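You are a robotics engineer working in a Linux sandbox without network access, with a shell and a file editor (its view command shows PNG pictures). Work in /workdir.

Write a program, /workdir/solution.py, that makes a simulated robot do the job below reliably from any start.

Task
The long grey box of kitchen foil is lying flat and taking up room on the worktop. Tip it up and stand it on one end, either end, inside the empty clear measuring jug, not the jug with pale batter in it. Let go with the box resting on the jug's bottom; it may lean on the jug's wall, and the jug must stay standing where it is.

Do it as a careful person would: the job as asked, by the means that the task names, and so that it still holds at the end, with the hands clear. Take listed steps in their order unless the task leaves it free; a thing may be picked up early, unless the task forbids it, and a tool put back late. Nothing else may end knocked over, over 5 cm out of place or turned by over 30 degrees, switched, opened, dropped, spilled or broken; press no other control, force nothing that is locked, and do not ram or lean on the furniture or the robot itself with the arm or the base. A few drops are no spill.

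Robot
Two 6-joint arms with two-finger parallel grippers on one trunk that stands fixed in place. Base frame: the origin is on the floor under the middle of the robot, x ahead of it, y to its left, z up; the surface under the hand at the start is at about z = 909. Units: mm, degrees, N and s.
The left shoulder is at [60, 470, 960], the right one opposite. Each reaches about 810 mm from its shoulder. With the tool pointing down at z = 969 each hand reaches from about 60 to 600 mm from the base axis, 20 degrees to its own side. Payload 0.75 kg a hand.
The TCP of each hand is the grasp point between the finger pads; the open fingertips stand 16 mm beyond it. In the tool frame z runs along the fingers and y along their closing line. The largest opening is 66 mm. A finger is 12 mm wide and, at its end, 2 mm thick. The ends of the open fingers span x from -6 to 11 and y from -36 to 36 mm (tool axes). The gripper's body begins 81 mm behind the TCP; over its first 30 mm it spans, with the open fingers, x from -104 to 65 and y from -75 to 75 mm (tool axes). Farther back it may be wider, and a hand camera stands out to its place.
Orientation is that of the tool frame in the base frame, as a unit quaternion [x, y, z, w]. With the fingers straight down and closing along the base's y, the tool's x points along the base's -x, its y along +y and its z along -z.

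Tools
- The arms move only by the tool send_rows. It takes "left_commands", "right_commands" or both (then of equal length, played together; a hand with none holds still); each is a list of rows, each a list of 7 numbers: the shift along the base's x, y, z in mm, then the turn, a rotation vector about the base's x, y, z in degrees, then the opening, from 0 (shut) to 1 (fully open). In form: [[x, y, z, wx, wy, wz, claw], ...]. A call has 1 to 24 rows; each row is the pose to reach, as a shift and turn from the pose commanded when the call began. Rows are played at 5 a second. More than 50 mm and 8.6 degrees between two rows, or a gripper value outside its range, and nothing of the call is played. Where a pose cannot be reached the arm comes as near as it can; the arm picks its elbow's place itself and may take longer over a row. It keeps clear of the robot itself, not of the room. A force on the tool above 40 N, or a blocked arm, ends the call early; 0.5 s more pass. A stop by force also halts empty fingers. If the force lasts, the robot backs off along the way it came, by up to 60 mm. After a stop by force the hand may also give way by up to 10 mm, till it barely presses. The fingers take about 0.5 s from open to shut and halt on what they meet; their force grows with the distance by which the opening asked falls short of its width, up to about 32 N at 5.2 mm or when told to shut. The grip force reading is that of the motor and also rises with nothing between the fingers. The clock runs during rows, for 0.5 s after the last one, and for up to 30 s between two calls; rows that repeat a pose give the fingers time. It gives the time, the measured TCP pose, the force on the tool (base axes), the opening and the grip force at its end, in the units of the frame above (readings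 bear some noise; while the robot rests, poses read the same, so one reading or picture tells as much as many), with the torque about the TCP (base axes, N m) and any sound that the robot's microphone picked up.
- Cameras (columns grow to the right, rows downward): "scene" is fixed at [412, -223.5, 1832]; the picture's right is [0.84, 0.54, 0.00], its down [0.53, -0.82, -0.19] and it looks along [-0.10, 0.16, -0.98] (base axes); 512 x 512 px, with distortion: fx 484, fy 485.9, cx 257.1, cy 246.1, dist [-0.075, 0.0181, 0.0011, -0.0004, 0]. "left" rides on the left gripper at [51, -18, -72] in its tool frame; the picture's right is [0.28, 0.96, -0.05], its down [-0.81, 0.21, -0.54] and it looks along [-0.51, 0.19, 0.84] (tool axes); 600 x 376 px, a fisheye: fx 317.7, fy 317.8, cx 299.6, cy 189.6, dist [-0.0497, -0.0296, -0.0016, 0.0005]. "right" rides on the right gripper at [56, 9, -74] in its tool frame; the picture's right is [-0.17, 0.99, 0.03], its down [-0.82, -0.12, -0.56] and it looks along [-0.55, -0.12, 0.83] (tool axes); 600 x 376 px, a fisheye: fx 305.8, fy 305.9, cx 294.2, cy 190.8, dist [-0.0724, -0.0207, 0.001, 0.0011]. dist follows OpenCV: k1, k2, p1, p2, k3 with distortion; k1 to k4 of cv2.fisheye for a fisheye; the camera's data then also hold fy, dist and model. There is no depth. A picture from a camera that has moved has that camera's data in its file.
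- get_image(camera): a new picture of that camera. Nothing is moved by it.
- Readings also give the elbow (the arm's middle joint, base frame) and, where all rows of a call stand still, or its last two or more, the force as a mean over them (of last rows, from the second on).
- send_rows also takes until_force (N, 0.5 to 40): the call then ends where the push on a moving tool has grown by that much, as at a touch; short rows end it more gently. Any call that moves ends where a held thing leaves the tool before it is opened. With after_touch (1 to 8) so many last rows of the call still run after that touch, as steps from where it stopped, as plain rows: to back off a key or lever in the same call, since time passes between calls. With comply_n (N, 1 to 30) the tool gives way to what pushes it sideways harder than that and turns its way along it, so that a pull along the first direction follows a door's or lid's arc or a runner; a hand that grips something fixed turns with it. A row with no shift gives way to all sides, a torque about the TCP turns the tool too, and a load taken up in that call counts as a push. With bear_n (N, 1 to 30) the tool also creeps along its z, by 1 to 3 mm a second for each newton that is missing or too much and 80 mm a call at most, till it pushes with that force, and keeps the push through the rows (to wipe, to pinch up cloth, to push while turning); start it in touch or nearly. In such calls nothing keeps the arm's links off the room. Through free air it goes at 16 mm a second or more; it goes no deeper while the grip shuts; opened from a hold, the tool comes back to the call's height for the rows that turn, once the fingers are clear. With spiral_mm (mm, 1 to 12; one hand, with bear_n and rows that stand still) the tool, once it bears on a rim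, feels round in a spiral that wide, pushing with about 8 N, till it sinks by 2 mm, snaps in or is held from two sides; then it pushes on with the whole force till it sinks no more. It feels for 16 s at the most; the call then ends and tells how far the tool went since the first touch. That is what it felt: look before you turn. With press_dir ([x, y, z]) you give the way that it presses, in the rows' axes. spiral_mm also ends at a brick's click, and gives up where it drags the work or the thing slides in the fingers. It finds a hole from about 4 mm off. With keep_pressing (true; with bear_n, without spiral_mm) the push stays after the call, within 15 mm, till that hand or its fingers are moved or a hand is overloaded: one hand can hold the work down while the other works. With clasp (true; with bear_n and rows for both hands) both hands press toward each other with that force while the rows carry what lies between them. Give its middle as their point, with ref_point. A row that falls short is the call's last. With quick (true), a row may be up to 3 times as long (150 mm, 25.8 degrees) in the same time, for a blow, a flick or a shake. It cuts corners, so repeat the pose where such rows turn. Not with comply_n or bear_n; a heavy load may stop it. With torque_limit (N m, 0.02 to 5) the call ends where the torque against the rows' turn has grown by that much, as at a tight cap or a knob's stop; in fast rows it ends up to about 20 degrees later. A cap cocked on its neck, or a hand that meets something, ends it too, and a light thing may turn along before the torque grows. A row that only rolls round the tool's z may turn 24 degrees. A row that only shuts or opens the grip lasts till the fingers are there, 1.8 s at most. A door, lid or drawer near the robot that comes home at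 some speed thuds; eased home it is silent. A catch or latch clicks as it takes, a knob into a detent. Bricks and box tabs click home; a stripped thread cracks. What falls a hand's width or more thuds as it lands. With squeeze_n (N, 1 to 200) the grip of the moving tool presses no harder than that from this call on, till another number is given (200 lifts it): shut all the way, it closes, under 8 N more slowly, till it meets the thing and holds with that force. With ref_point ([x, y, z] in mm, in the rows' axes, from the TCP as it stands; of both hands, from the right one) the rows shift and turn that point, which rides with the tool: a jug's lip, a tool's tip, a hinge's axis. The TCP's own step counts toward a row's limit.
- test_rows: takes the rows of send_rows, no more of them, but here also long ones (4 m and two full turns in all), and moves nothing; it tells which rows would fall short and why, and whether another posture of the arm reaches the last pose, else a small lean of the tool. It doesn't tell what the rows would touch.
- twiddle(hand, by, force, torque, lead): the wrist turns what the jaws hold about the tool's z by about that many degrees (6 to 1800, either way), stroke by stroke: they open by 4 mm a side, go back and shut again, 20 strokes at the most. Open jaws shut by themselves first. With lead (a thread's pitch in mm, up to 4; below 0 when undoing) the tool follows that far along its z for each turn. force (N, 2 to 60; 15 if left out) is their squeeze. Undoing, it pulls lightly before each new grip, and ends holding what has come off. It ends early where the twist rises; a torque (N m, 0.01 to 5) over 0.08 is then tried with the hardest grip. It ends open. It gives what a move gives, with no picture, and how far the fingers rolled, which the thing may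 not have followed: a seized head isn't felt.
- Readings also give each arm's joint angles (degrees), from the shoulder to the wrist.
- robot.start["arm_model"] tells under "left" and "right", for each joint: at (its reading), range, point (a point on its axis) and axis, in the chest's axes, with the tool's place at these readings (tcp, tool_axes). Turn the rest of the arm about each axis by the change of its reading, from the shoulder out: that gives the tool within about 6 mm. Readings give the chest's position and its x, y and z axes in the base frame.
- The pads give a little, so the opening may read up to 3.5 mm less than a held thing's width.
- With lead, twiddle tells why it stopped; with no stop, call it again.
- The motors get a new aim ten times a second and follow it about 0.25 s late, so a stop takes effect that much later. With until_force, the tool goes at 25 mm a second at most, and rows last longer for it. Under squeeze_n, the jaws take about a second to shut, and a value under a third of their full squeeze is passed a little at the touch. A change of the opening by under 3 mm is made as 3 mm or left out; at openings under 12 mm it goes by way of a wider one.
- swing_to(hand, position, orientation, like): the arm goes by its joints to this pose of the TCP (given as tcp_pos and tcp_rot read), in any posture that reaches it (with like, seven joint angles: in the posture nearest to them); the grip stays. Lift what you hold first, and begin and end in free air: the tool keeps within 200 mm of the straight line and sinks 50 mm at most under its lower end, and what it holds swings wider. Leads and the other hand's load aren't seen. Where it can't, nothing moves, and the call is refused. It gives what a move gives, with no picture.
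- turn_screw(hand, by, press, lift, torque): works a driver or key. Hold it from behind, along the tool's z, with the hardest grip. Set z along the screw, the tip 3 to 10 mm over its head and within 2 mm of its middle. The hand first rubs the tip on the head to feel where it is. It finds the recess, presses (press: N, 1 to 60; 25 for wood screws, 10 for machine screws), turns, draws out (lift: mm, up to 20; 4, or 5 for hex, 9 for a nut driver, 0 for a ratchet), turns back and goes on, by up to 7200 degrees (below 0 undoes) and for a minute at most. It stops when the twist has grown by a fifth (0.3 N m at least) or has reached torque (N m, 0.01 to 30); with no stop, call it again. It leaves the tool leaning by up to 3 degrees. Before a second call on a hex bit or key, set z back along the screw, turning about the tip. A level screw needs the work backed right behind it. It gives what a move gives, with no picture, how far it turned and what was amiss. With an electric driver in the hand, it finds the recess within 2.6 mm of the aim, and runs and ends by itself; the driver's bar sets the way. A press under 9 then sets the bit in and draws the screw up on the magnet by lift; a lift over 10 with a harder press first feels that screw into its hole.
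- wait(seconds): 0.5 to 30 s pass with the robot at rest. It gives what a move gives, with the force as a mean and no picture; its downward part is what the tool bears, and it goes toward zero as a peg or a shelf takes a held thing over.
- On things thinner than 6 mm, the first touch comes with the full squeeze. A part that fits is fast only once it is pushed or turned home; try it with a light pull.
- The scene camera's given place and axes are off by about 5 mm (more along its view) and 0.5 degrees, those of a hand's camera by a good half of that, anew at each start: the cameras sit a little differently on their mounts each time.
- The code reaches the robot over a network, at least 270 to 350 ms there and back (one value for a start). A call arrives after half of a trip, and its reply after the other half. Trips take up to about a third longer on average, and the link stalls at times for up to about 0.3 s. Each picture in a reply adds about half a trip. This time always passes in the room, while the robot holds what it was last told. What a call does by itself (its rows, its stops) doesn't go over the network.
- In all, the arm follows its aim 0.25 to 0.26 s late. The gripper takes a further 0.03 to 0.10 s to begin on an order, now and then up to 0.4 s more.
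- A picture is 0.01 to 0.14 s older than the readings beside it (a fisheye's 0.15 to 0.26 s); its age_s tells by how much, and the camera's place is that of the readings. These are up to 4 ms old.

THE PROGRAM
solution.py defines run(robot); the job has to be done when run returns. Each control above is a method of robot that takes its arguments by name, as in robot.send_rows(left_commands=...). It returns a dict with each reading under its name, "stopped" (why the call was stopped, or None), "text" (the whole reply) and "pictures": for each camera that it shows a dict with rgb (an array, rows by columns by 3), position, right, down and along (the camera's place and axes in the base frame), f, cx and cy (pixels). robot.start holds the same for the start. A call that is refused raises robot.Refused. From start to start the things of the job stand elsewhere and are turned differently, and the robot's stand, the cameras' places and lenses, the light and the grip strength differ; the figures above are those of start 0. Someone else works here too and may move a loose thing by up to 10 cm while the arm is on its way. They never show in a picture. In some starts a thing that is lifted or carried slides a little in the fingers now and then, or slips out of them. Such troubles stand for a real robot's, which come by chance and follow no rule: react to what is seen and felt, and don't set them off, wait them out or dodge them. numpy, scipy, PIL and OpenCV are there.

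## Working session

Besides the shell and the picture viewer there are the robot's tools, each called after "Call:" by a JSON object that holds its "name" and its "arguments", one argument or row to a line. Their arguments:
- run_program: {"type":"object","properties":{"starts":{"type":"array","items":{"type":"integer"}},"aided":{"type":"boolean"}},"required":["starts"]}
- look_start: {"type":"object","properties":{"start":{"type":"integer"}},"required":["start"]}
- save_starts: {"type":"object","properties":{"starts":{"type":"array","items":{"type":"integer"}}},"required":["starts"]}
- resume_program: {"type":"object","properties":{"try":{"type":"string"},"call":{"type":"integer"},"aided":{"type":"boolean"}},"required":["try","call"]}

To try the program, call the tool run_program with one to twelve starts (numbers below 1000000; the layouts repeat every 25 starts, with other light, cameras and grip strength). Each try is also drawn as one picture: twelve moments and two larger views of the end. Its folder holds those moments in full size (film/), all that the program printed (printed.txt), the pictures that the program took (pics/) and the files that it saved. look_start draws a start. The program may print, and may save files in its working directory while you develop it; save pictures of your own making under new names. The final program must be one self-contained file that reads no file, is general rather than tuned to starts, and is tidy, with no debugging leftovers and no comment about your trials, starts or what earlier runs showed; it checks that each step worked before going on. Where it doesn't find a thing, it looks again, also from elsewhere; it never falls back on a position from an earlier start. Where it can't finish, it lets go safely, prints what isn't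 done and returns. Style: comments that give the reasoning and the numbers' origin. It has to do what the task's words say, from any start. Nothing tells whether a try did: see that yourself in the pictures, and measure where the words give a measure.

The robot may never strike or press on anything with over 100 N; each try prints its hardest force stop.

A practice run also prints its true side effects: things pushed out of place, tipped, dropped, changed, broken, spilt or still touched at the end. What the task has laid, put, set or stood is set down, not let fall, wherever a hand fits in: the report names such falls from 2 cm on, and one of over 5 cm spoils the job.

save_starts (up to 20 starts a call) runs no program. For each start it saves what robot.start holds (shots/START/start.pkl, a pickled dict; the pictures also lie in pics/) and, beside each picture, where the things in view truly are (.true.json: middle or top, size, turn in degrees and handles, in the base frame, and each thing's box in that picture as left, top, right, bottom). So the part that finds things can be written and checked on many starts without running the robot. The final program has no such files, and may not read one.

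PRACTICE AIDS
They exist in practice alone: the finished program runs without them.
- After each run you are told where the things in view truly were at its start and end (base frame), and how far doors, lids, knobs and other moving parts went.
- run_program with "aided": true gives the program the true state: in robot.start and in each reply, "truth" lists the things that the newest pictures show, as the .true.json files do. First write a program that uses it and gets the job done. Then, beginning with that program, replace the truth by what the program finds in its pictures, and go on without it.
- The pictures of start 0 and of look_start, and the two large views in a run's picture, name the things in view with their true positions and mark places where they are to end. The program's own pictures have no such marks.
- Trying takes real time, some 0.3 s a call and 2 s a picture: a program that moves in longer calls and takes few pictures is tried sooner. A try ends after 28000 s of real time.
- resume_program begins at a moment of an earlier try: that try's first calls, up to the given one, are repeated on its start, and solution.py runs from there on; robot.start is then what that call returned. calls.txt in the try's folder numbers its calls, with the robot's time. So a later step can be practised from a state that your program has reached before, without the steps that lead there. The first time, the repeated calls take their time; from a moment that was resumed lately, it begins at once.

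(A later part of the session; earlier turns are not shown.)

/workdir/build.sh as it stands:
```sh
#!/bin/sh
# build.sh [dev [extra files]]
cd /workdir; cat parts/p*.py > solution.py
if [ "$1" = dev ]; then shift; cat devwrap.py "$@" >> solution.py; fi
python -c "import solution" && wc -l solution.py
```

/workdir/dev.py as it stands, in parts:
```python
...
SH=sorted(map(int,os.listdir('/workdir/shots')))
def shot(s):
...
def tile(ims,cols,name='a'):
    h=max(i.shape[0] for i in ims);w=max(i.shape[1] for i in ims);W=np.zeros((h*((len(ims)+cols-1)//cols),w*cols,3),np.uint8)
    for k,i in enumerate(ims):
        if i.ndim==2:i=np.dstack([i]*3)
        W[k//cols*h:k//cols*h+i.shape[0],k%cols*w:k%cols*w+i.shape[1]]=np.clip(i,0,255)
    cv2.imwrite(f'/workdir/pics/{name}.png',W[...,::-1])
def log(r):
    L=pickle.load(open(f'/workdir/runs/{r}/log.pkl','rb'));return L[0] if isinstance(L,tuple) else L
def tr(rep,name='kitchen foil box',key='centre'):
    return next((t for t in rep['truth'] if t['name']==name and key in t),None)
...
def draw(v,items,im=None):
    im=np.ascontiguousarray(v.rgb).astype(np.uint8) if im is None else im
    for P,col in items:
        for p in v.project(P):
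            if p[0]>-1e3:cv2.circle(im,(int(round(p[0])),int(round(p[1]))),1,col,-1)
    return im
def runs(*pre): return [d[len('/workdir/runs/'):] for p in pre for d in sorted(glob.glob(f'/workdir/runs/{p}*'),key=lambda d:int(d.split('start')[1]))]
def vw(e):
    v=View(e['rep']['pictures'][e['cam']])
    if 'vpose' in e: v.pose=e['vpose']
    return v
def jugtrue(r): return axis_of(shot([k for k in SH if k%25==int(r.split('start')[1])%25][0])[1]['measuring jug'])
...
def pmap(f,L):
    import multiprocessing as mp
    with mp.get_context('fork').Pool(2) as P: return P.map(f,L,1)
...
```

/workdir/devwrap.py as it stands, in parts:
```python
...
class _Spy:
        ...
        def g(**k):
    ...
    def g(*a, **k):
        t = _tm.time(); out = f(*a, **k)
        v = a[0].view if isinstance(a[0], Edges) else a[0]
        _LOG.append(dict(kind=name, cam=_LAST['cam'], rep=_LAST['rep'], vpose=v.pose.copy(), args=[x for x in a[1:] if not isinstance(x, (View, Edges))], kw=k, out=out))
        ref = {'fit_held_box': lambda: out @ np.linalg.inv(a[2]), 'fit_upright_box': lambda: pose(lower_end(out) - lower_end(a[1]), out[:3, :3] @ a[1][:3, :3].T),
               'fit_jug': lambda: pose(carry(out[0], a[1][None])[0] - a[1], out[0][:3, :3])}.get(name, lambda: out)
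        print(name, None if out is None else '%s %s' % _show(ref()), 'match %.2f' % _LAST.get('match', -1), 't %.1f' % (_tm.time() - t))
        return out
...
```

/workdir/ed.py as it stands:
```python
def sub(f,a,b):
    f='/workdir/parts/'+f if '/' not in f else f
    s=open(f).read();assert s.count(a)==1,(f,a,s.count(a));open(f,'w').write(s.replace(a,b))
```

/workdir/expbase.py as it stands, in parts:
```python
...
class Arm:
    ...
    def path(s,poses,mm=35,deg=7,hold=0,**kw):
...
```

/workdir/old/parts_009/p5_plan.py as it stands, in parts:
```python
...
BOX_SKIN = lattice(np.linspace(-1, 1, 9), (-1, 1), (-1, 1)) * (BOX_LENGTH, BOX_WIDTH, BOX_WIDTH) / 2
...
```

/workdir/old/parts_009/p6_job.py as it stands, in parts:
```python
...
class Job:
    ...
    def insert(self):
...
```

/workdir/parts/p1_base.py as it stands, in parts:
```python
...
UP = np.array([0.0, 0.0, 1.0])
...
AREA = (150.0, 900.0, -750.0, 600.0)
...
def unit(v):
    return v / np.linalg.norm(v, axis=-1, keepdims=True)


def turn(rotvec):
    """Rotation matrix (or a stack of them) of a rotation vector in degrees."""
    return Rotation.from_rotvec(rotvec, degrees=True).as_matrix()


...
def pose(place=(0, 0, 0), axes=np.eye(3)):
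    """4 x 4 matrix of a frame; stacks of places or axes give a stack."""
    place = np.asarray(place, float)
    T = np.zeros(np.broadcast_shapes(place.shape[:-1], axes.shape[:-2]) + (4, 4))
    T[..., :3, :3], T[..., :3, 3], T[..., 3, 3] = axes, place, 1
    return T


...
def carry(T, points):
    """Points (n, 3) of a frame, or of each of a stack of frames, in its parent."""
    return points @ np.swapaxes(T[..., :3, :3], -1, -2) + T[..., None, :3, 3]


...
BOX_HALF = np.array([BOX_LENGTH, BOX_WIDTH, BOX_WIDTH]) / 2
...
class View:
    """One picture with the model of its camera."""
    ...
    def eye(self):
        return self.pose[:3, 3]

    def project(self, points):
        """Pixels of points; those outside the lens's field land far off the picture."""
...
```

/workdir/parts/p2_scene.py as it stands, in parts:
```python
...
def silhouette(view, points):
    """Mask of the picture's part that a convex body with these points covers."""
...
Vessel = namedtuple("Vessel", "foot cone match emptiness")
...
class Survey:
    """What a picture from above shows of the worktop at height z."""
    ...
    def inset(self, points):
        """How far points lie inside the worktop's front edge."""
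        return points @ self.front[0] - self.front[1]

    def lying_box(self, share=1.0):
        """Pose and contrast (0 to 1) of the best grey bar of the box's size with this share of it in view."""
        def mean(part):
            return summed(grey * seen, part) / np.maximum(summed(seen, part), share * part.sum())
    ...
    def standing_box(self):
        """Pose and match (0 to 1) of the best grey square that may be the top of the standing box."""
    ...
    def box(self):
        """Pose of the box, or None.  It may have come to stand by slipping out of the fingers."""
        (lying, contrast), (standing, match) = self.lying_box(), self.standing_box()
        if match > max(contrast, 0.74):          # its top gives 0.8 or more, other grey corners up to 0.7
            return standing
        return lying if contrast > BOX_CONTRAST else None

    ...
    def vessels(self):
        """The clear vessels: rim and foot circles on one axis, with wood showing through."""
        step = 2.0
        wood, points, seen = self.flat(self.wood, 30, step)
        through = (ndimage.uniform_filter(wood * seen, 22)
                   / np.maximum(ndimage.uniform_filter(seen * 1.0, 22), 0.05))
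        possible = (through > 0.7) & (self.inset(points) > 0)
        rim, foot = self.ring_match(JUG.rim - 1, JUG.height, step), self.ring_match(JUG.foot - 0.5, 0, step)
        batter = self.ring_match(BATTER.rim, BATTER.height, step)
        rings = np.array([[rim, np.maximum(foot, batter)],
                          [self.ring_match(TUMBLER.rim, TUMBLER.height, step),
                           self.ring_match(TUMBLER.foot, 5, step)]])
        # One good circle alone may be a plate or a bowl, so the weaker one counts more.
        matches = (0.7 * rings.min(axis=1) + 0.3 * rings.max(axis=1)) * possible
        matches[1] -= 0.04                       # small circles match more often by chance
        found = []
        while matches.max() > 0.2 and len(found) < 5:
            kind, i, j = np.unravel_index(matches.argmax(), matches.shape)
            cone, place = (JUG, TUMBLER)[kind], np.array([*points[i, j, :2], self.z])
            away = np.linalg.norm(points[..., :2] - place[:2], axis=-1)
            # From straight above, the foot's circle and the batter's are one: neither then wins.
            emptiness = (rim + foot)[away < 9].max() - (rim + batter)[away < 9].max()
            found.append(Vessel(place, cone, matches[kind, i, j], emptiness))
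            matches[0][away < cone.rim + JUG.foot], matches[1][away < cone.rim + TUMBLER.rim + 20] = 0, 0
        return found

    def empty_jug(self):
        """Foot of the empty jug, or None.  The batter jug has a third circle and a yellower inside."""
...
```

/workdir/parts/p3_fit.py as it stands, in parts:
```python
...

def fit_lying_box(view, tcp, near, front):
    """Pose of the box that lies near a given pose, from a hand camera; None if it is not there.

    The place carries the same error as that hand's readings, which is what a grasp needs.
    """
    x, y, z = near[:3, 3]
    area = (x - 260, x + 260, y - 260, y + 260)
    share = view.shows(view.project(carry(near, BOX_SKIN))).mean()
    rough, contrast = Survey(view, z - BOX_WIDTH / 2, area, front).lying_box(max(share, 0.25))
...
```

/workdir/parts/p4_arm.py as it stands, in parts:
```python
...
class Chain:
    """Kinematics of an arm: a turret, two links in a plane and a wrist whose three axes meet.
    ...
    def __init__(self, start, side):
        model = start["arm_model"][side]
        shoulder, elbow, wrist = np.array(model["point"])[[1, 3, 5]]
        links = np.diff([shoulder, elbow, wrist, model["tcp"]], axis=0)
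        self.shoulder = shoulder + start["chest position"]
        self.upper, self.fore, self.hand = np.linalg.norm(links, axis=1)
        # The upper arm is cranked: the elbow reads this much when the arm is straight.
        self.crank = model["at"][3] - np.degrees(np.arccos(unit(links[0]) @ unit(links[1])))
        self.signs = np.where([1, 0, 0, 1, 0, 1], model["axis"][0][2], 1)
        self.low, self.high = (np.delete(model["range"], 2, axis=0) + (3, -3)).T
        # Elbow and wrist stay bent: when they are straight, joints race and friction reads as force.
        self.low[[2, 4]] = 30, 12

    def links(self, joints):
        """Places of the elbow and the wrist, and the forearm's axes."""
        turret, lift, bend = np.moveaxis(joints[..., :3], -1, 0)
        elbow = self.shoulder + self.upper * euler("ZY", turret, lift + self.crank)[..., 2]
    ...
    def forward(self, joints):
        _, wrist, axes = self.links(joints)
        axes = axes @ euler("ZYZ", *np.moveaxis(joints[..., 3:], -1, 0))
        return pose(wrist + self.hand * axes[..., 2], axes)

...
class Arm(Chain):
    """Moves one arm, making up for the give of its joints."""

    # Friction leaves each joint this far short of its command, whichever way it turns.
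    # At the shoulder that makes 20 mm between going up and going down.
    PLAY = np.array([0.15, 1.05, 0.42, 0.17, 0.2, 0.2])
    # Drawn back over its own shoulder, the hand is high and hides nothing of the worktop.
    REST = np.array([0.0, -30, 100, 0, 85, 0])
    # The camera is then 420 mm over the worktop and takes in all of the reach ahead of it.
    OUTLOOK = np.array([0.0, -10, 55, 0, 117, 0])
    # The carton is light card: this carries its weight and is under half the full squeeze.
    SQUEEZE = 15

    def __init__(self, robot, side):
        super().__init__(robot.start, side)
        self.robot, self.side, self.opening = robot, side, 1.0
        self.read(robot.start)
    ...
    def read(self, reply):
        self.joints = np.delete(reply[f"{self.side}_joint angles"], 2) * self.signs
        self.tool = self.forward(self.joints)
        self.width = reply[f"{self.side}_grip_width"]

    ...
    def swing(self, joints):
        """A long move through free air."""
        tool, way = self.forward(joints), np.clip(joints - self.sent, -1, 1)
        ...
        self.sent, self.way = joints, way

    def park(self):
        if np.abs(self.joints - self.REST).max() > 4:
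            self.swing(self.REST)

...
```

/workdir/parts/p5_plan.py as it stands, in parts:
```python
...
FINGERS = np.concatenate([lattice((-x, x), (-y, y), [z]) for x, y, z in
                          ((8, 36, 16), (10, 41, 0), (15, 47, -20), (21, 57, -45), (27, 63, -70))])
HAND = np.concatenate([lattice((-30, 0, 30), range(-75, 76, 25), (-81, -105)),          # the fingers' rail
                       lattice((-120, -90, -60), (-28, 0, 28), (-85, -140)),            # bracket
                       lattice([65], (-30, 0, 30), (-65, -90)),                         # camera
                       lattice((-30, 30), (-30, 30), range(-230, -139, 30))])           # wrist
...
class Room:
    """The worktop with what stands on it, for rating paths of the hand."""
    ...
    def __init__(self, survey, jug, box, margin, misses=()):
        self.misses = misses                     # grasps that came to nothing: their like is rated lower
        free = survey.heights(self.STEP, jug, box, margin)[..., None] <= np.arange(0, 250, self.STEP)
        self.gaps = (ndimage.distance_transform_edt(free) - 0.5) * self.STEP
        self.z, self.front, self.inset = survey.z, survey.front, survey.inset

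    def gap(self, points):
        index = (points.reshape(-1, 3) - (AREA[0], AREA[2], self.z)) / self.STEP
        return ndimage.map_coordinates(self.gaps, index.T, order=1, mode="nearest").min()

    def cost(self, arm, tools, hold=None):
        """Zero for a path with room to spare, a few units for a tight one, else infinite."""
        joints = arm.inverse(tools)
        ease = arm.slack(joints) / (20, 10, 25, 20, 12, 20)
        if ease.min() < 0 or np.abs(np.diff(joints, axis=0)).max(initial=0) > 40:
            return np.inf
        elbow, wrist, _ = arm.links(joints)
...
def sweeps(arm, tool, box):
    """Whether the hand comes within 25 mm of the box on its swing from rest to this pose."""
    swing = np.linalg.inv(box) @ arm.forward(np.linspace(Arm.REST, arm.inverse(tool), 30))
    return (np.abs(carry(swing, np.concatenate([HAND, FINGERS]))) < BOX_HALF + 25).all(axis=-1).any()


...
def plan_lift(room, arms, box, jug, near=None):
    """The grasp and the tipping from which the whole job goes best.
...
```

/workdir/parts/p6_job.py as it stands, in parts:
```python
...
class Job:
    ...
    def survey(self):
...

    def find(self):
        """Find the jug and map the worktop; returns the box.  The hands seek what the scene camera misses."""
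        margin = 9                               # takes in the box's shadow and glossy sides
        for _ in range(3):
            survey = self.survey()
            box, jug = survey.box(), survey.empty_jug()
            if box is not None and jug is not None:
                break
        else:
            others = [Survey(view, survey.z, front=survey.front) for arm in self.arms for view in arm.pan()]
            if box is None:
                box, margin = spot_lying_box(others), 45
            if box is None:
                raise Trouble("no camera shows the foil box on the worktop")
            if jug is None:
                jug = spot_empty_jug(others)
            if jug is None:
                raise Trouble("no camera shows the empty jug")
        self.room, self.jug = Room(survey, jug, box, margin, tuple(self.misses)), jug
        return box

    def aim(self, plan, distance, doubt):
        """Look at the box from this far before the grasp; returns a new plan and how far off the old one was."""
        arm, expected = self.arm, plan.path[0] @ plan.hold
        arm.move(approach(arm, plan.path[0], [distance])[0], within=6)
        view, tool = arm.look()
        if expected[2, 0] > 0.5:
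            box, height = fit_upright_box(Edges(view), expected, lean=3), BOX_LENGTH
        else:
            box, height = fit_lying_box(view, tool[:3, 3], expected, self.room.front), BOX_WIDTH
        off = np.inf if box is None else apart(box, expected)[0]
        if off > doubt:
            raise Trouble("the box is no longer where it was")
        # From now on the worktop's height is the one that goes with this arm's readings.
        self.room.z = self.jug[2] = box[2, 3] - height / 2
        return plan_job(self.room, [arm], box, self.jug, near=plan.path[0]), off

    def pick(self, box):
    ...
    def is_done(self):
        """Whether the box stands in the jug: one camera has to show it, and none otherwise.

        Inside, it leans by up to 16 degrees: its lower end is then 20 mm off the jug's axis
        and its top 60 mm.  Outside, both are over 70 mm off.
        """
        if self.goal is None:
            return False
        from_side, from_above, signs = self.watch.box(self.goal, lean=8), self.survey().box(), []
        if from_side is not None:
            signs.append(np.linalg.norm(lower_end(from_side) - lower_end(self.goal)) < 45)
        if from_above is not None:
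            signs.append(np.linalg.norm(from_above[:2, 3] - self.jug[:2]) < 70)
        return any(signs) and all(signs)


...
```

```bash
cd /workdir && cat > t34.py <<'E'
from dev import *
D=[];M=[]
for r in runs('012','013','016','017','018','024'):
    L=log(r);first=False;n=0
    for e in L:
        if e['kind']=='pic' and e['cam']=='scene': t0=tr(e['rep']);first=True;n=0
        if e['kind']=='fit_lying_box':
            t=tr(e['rep']);n+=1
            if t is None or t0 is None: continue
            mv=np.linalg.norm(np.subtract(t['centre'],t0['centre']));t0=t
            if mv>3: M.append((n,int(mv)))
            elif first and e['out'] is not None: D.append(e['out'][:3,3]-e['args'][1][:3,3])
            first=False
D=np.array(D);print(len(D),D.mean(0),D.std(0),np.percentile(np.linalg.norm(D[:,:2],axis=1),[50,90,97,100]));print(sorted(M))
E
python t34.py; cat t12.py
```

```text
86 [ 3.   2.4 -0.8] [7.5 8.  6.1] [ 9.8 17.7 19.4 24.2]
[(2, 65), (2, 65), (2, 69), (2, 70), (2, 73), (2, 75), (2, 79), (2, 81), (2, 83), (2, 85), (2, 89), (2, 94), (2, 99)]
from dev import *
def one(r):
    L=log(r);d=L[0]['rep'];e=next(e for e in L if e['kind']=='pic' and e['cam']=='scene')
    S=Survey(vw(e),910.);j=S.empty_jug();B,c=S.lying_box();room=Room(S,j,B,9);arms=[Chain(d,k) for k in ('right','left')]
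    rng=np.random.default_rng(int(r.split('start')[1]));o=[];bad=[]
    H=S.heights(room.STEP,j,B,9);im=np.dstack([255-H*1.3]*3).astype(np.uint8);im=cv2.resize(im,None,fx=2,fy=2,interpolation=cv2.INTER_NEAREST)
    while len(o)<N:
        M=pose(heading(rng.uniform(0,360))*rng.uniform(50,100))@B
        if room.gap(carry(M,BOX_SKIN))<=0 or S.inset(carry(M,BOX_SKIN)).min()<0:continue
        t=time.time();P=(carry(M,box_corners()[[0,2,6,4]])[:,:2]-(AREA[0],AREA[2]))/3+1
        try: g=plan_job(room,arms,M,j)
        except Trouble: g=None
        if g is None or not g.tips:
            o.append(('none' if g is None else 'fetch')+'(%.0fs)'%(time.time()-t))
            cv2.polylines(im,[P[:,::-1].round().astype(np.int32)],True,(255,0,0) if g is None else (0,0,255));continue
        c2,e=plan_entry(room,g.arm,g.hold,g.path[-1],j)
        o.append('%s%.1f'%('RL'[arms.index(g.arm)].strip('R'),max(room.cost(g.arm,approach(g.arm,g.path[0],(0,25,55,110))),room.cost(g.arm,g.path),c2)))
    print(r,*o,flush=True);return im[10:230,40:380],sum(x.startswith('none') for x in o),sum(x.startswith('fetch') for x in o)
N=int(sys.argv[1]);rr={int(r.split('start')[1])%25:r for r in runs(*sys.argv[2:])};R=pmap(one,[rr[k] for k in sorted(rr)]);tile([r[0] for r in R],4);print('none',sum(r[1] for r in R)/N/len(R),'fetch',sum(r[2] for r in R)/N/len(R))
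```

```bash
cd /workdir && cat > /tmp/e1.py <<'E'
import sys; sys.path.insert(0,'/workdir')
from ed import sub
sub('p2_scene.py','''            found.append(Vessel(place, cone, matches[kind, i, j], emptiness))
''','''            # Faint circles are mostly grain or shadow: they count only till two jugs and a tumbler are found.
            if matches[kind, i, j] > 0.3 or sum(v.cone is cone for v in found) < (2, 1)[kind]:
                found.append(Vessel(place, cone, matches[kind, i, j], emptiness))
''')
sub('p2_scene.py',"while matches.max() > 0.2 and len(found) < 5:","while matches.max() > 0.2:")
sub('p5_plan.py','''        self.z, self.front, self.inset = survey.z, survey.front, survey.inset

    def gap(self, points):
        index = (points.reshape(-1, 3) - (AREA[0], AREA[2], self.z)) / self.STEP
''','''        self.z, self.front, self.inset = survey.z, survey.front, survey.inset
        self.box, self.shift = box, np.zeros(3)

    def align(self, box, z):
        """Make the map go with an arm's readings, by the box and the worktop as its camera sees them."""
        self.z, shift = z, (box[:3, 3] - self.box[:3, 3]) * (1, 1, 0)
        if np.linalg.norm(shift) < 30:           # the cameras differ by no more: beyond that, the box has moved
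            self.shift = shift

    def gap(self, points):
        index = (points.reshape(-1, 3) - self.shift - (AREA[0], AREA[2], self.z)) / self.STEP
''')
sub('p6_job.py','''        # From now on the worktop's height is the one that goes with this arm's readings.
        self.room.z = self.jug[2] = box[2, 3] - height / 2
''','''        self.jug[2] = box[2, 3] - height / 2
        self.room.align(box, self.jug[2])
''')
E
python /tmp/e1.py; cat > t24.py <<'E'
from dev import *
def sil(S,box):
    if box is None:return 0.
    a,b,c=(silhouette(S.view,carry(box,BOX_SKIN*(1+m/BOX_HALF))) for m in (0,2,24))
    return float(S.grey[a].mean()-S.grey[c&~b].mean()) if a.any() else 0.
def ft(S):
    (a,c),(b,m)=S.lying_box(),S.standing_box();return [round(float(x),2) for x in(c,m,sil(S,a),sil(S,b))],b
def one(r):
    L=log(r);es=[e for e in L if e['kind']=='pic' and e['cam']=='scene'];o=[];seen=set()
    for e in es:
        T=tr(e['rep'])
        if T is None or T['foot_top_z'][0]>926 or tuple(T['centre']) in seen or 3<T['tilt']%90<87: continue
        seen.add(tuple(T['centre']));x,b=ft(Survey(vw(e),910.));o.append((T['centre'][2]>1000,x,r[:3]+'_'+r[9:],None if b is None else int(np.linalg.norm(b[:2,3]-T['centre'][:2]))))
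    if 'Done' in open(f'runs/{r}/printed.txt').read() and not o[-1][0]:
        f=sorted(glob.glob(f'runs/{r}/film/*'))[-1];p=dict(e['rep']['pictures']['scene']);p['rgb']=cv2.resize(cv2.imread(f)[:,120:520,::-1],(512,512),interpolation=cv2.INTER_CUBIC)
        x,b=ft(Survey(View(p),910.));o.append((True,x,r[:3]+'_'+r[9:]+'end',None if b is None else int(np.linalg.norm(b[:2,3]-jugtrue(r)[:2]))))
    return o
def sh(s):
    d,T=shot(s);return [(False,ft(Survey(View(d['pictures']['scene']),910.))[0],str(s),0)]
R=sum(pmap(one,runs(*sys.argv[1:]))+pmap(sh,[s for s in SH if s>=75]),[]);pickle.dump(R,open('/tmp/t24.pkl','wb'));A=[x[1:] for x in R if not x[0]];B=[x[1:] for x in R if x[0]]
print(len(A),'lying: high m',*sorted(A,key=lambda x:-x[0][1])[:8],sep='\n');print(len(B),'standing: high c',*sorted(B)[::-1][:8],'low m',*sorted(B,key=lambda x:x[0][1])[:8],sep='\n')
E
time python t24.py 012 013 016 017 018 024
```

```text
180
lying: high m
([0.95, 0.79, 0.84, 0.0], '130', 0)
([0.95, 0.78, 0.84, -0.0], '024_130', 116)
([0.91, 0.75, 0.78, -0.06], '118', 0)
([0.95, 0.73, 0.92, 0.14], '013_4', 129)
([0.96, 0.73, 0.86, 0.01], '180', 0)
([0.92, 0.71, 0.9, 0.08], '024_181', 152)
([0.94, 0.71, 0.78, 0.1], '117', 0)
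([0.96, 0.7, 0.89, 0.12], '013_4', 101)
60
standing: high c
([0.69, 0.63, 0.63, 0.71], '024_137', 27)
([0.58, 0.93, 0.39, 0.48], '012_31end', 7)
([0.58, 0.88, 0.24, 0.36], '024_128', 11)
([0.57, 0.75, 0.09, 0.67], '024_127', 5)
([0.56, 0.68, 0.15, 0.57], '024_176', 7)
([0.54, 0.79, 0.49, 0.71], '016_39end', 13)
([0.53, 0.92, 0.58, 0.62], '018_79', 2)
([0.52, 0.91, 0.58, 0.43], '018_79', 3)
low m
([0.69, 0.63, 0.63, 0.71], '024_137', 27)
([0.43, 0.64, 0.35, 0.38], '024_108', 8)
([0.56, 0.68, 0.15, 0.57], '024_176', 7)
([0.57, 0.75, 0.09, 0.67], '024_127', 5)
([0.44, 0.77, 0.18, 0.39], '018_68', 2)
([0.54, 0.79, 0.49, 0.71], '016_39end', 13)
([0.51, 0.8, -0.01, 0.67], '016_42end', 9)
([0.28, 0.85, 0.27, 0.57], '012_19', 8)
real	1m9.398s
user	2m13.974s
sys	0m2.275s
```

```bash
cd /workdir && python - <<'E'
import pickle,numpy as np
np.set_printoptions(precision=2,suppress=True)
R=pickle.load(open('/tmp/t24.pkl','rb'));F=np.array([r[1] for r in R]);S=np.array([r[0] for r in R])
for k in (0.5,0.75,1):
    x=F[:,1]+k*F[:,3];print(k,'standing',np.sort(x[S])[:6],'lying',np.sort(x[~S])[-6:],'minus c',np.sort((x-F[:,0])[S])[:3],np.sort((x-F[:,0])[~S])[-3:])
print(np.sort(F[S,3])[:6],[r[2:] for r in R if r[0] and (r[3] is None or r[3]>20)])
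x=F[:,1]+F[:,3]
for i in np.argsort(-x+10*S)[:4]:print(R[i])
E
grep -n "align\|Faint" parts/*.py
```

```text
0.5 standing [0.83 0.97 0.97 0.98 1.   1.04] lying [0.85 0.85 0.86 0.88 0.9  0.95] minus c [0.3  0.4  0.41] [0.03 0.03 0.23]
0.75 standing [0.93 1.05 1.06 1.1  1.11 1.12] lying [1.03 1.03 1.03 1.03 1.04 1.13] minus c [0.47 0.5  0.55] [0.11 0.11 0.41]
1 standing [1.02 1.1  1.16 1.16 1.2  1.21] lying [1.18 1.18 1.21 1.21 1.21 1.3 ] minus c [0.59 0.65 0.66] [0.26 0.29 0.58]
[0.2  0.25 0.25 0.29 0.31 0.33] [('016_55end', 155), ('024_137', 27)]
(False, [0.72, 0.61, 0.7, 0.69], '178', 0)
(False, [0.96, 0.49, 0.98, 0.72], '012_31', 62)
(False, [0.92, 0.51, 0.91, 0.7], '160', 0)
(False, [0.96, 0.5, 0.93, 0.71], '016_43', 41)
parts/p2_scene.py:183:            # Faint circles are mostly grain or shadow: they count only till two jugs and a tumbler are found.
parts/p5_plan.py:38:    def align(self, box, z):
parts/p6_job.py:117:        self.room.align(box, self.jug[2])
```

```bash
cd /workdir && cat > /tmp/e1.py <<'E'
import sys; sys.path.insert(0,'/workdir')
from ed import sub
sub('p6_job.py','''        from_side, from_above, signs = self.watch.box(self.goal, lean=8), self.survey().box(), []
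''','''        survey = self.survey()
        from_side, from_above, signs = self.watch.box(self.goal, lean=8), survey.box(), []
''')
sub('p6_job.py','''            signs.append(np.linalg.norm(from_above[:2, 3] - self.jug[:2]) < 70)
''','''            # Seen at a slant, the standing box may pass for a lying one, so only the line of sight counts.
            sight = unit(from_above[:3, 3] - survey.view.eye)
            signs.append(np.linalg.norm(np.cross(self.goal[:3, 3] - survey.view.eye, sight)) < 70)
''')
E
python /tmp/e1.py; cat > t35.py <<'E'
from dev import *
ims=[]
for s in (130,118,180,117):
    d,T=shot(s);v=View(d['pictures']['scene']);S=Survey(v,910.);b,m=S.standing_box()
    c=v.project(b[:3,3]+UP*120).astype(int);im=draw(v,[(carry(b,BOX_SKIN[-4:]),(255,0,0))]);print(s,m,S.inset(b[:3,3]))
    for I in (im,np.dstack([S.wood*255.,S.grey*0,S.grey*255])):
        ims.append(cv2.resize(cv2.getRectSubPix(I.astype(np.uint8),(100,100),tuple(map(float,c))),None,fx=2.5,fy=2.5))
tile(ims,4)
E
python t35.py
```

```text
130 0.7866501975076858 64.79496477284044
118 0.7495767050827477 57.73191108370685
180 0.7266804526103936 55.791120154911994
117 0.7107708777670818 67.74926113471025
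```

View /workdir/pics/a.png

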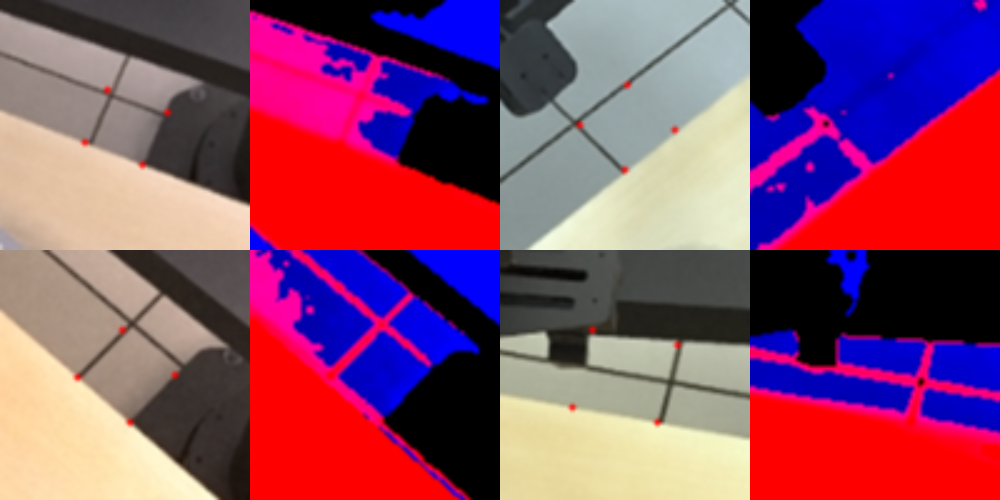

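```bash
cd /workdir && cat > t36.py <<'E'
from dev import *
eyes=[]
for tur,rest in ((0,(-30,100,0,85,0)),(-15,(-30,100,0,85,0)),(-25,(-30,100,0,85,0)),(0,(-42,112,0,85,0))):
    G=[]
    for s in SH:
        d,T=shot(s);v=View(d['pictures']['scene']);tb=T['kitchen foil box'];B=np.linalg.inv(pose(tb['centre'],turn(UP*tb['yaw'])))
        a=Chain(d,'right');P=carry(a.forward(np.array([tur,*rest],float)),np.concatenate([HAND,FINGERS]))
        Q=v.eye+(P-v.eye)*((935-v.eye[2])/(P[:,2]-v.eye[2]))[:,None]
        G.append((int(np.linalg.norm(np.maximum(np.abs(carry(B,Q)[:,:2])-BOX_HALF[:2],0),axis=1).min()),s));eyes.append(v.eye-tb['centre'])
    print(tur,rest,a.forward(np.array([tur,*rest],float))[:3,3],sorted(G)[:14],np.median([g[0] for g in G]))
print(np.percentile(eyes,[0,5,50,95,100],axis=0),a.low,a.high)
E
python t36.py
```

```text
0 (-30, 100, 0, 85, 0) [ 327.8 -469.9 1171. ] [(71, 64), (94, 27), (110, 63), (134, 2), (135, 42), (135, 139), (139, 89), (145, 0), (146, 111), (147, 39), (151, 108), (151, 178), (152, 100), (153, 126)] 242.5
-15 (-30, 100, 0, 85, 0) [ 318.7 -539.2 1171. ] [(132, 64), (173, 27), (185, 63), (196, 139), (216, 111), (217, 2), (221, 178), (222, 42), (224, 89), (225, 67), (229, 78), (229, 100), (232, 39), (232, 128)] 311.5
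-25 (-30, 100, 0, 85, 0) [ 302.7 -583.1 1171. ] [(194, 64), (222, 27), (251, 63), (253, 139), (271, 111), (278, 178), (279, 2), (281, 42), (283, 89), (284, 67), (285, 78), (285, 100), (287, 128), (290, 131)] 368.0
0 (-42, 112, 0, 85, 0) [ 269.8 -469.9 1144.2] [(97, 64), (150, 63), (151, 42), (153, 27), (168, 39), (168, 89), (180, 137), (182, 0), (182, 127), (183, 2), (185, 111), (185, 126), (190, 131), (192, 100)] 275.0
[[-447.8 -277.9  833.6]
 [-247.9 -137.5  847.5]
 [  88.4  105.2 1007.8]
 [ 245.6  481.4 1198.8]
 [ 304.3  580.7 1246.6]] [-172. -101.   30. -172.   12. -172.] [172.  67. 175. 172. 123. 172.]
```

```bash
cd /workdir && cat > /tmp/e1.py <<'E'
import sys; sys.path.insert(0,'/workdir')
from ed import sub
sub('p4_arm.py','''        self.low[[2, 4]] = 30, 12
''','''        self.low[[2, 4]] = 30, 12
        # Drawn back over its own shoulder, the hand is high and hides nothing of the worktop.
        # The job's things reach as far as the right shoulder, so that hand also turns outward.
        self.rest = np.array([-25.0 if side == "right" else 0.0, -30, 100, 0, 85, 0])
''')
sub('p4_arm.py','''    # Drawn back over its own shoulder, the hand is high and hides nothing of the worktop.
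    REST = np.array([0.0, -30, 100, 0, 85, 0])
''','')
sub('p4_arm.py','''        if np.abs(self.joints - self.REST).max() > 4:
            self.swing(self.REST)''','''        if np.abs(self.joints - self.rest).max() > 4:
            self.swing(self.rest)''')
sub('p5_plan.py','Arm.REST','arm.rest')
sub('p4_arm.py',"    # The camera is then 420 mm over","    # With these joints the camera is 420 mm over")
E
python /tmp/e1.py; grep -n "REST" parts/* x_*.py; ./build.sh dev; time python t12.py 6 016 024 | tail -22
```

```text
x_overview.py:4:    for a in arms: a.swing(a.REST)
x_overview.py:9:        a.swing(a.REST)
1450 solution.py
016_start50 0.9 0.2 0.1 0.2 0.2 0.2
024_start176 fetch(1s) fetch(1s) 0.5 0.2 0.2 0.2
024_start128 0.2 0.2 fetch(1s) 0.2 0.3 0.3
024_start152 0.2 fetch(1s) 0.1 fetch(2s) 0.3 fetch(1s)
024_start130 1.0 1.0 1.0 1.0 1.0 1.0
016_start54 0.7 fetch(1s) fetch(1s) 0.6 fetch(1s) 0.6
024_start181 0.6 0.4 1.1 0.4 0.4 0.4
024_start108 fetch(1s) fetch(2s) 0.7 0.7 0.7 0.7
024_start161 0.4 0.2 0.4 fetch(1s) 0.4 0.3
024_start137 0.8 0.9 0.9 0.9 0.8 0.8
024_start189 0.2 0.2 0.4 0.0 0.2 fetch(1s)
016_start40 0.5 1.6 0.4 0.3 0.3 1.2
016_start41 fetch(1s) 0.1 0.2 0.2 0.1 0.2
016_start42 0.1 0.0 0.1 0.1 0.1 0.1
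016_start43 1.4 1.4 1.3 1.3 1.3 1.3
024_start194 fetch(1s) 0.3 0.3 0.3 fetch(1s) 1.4
none 0.0 fetch 0.16666666666666666
real	0m29.951s
user	0m57.477s
sys	0m0.751s
```

```bash
cd /workdir && cat > t37.py <<'E'
# planner on all saved shots (unparked arms masked out of the map)
from dev import *
def f(s):
    d,T=shot(s);v=View(d['pictures']['scene']);S=Survey(v,910.);b=S.box();j=S.empty_jug()
    if b is None or j is None: return s,-1
    S.vessels;S.wood=S.wood|ndimage.binary_dilation(ndimage.binary_closing(S.light<-0.75,iterations=4),iterations=6)
    return s,round(float(plan_lift(Room(S,j,b,9),[Chain(d,k) for k in ('right','left')],b,j)[0]),1)
R=pmap(f,SH);print(sorted(R,key=lambda r:-r[1])[:25],[r for r in R if r[1]<0],np.median([r[1] for r in R]))
E
time python t37.py
```

```text
[(175, 5.5), (83, 5.2), (133, 4.7), (183, 4.7), (8, 4.3), (158, 4.1), (58, 3.7), (33, 2.4), (116, 2.4), (43, 2.1), (155, 2.1), (55, 2.0), (61, 2.0), (105, 2.0), (193, 2.0), (5, 1.9), (9, 1.9), (30, 1.9), (34, 1.9), (59, 1.9), (84, 1.9), (137, 1.9), (18, 1.8), (37, 1.8), (68, 1.8)] [(108, -1), (127, -1)] 1.2
real	1m52.664s
user	3m36.963s
sys	0m4.933s
```

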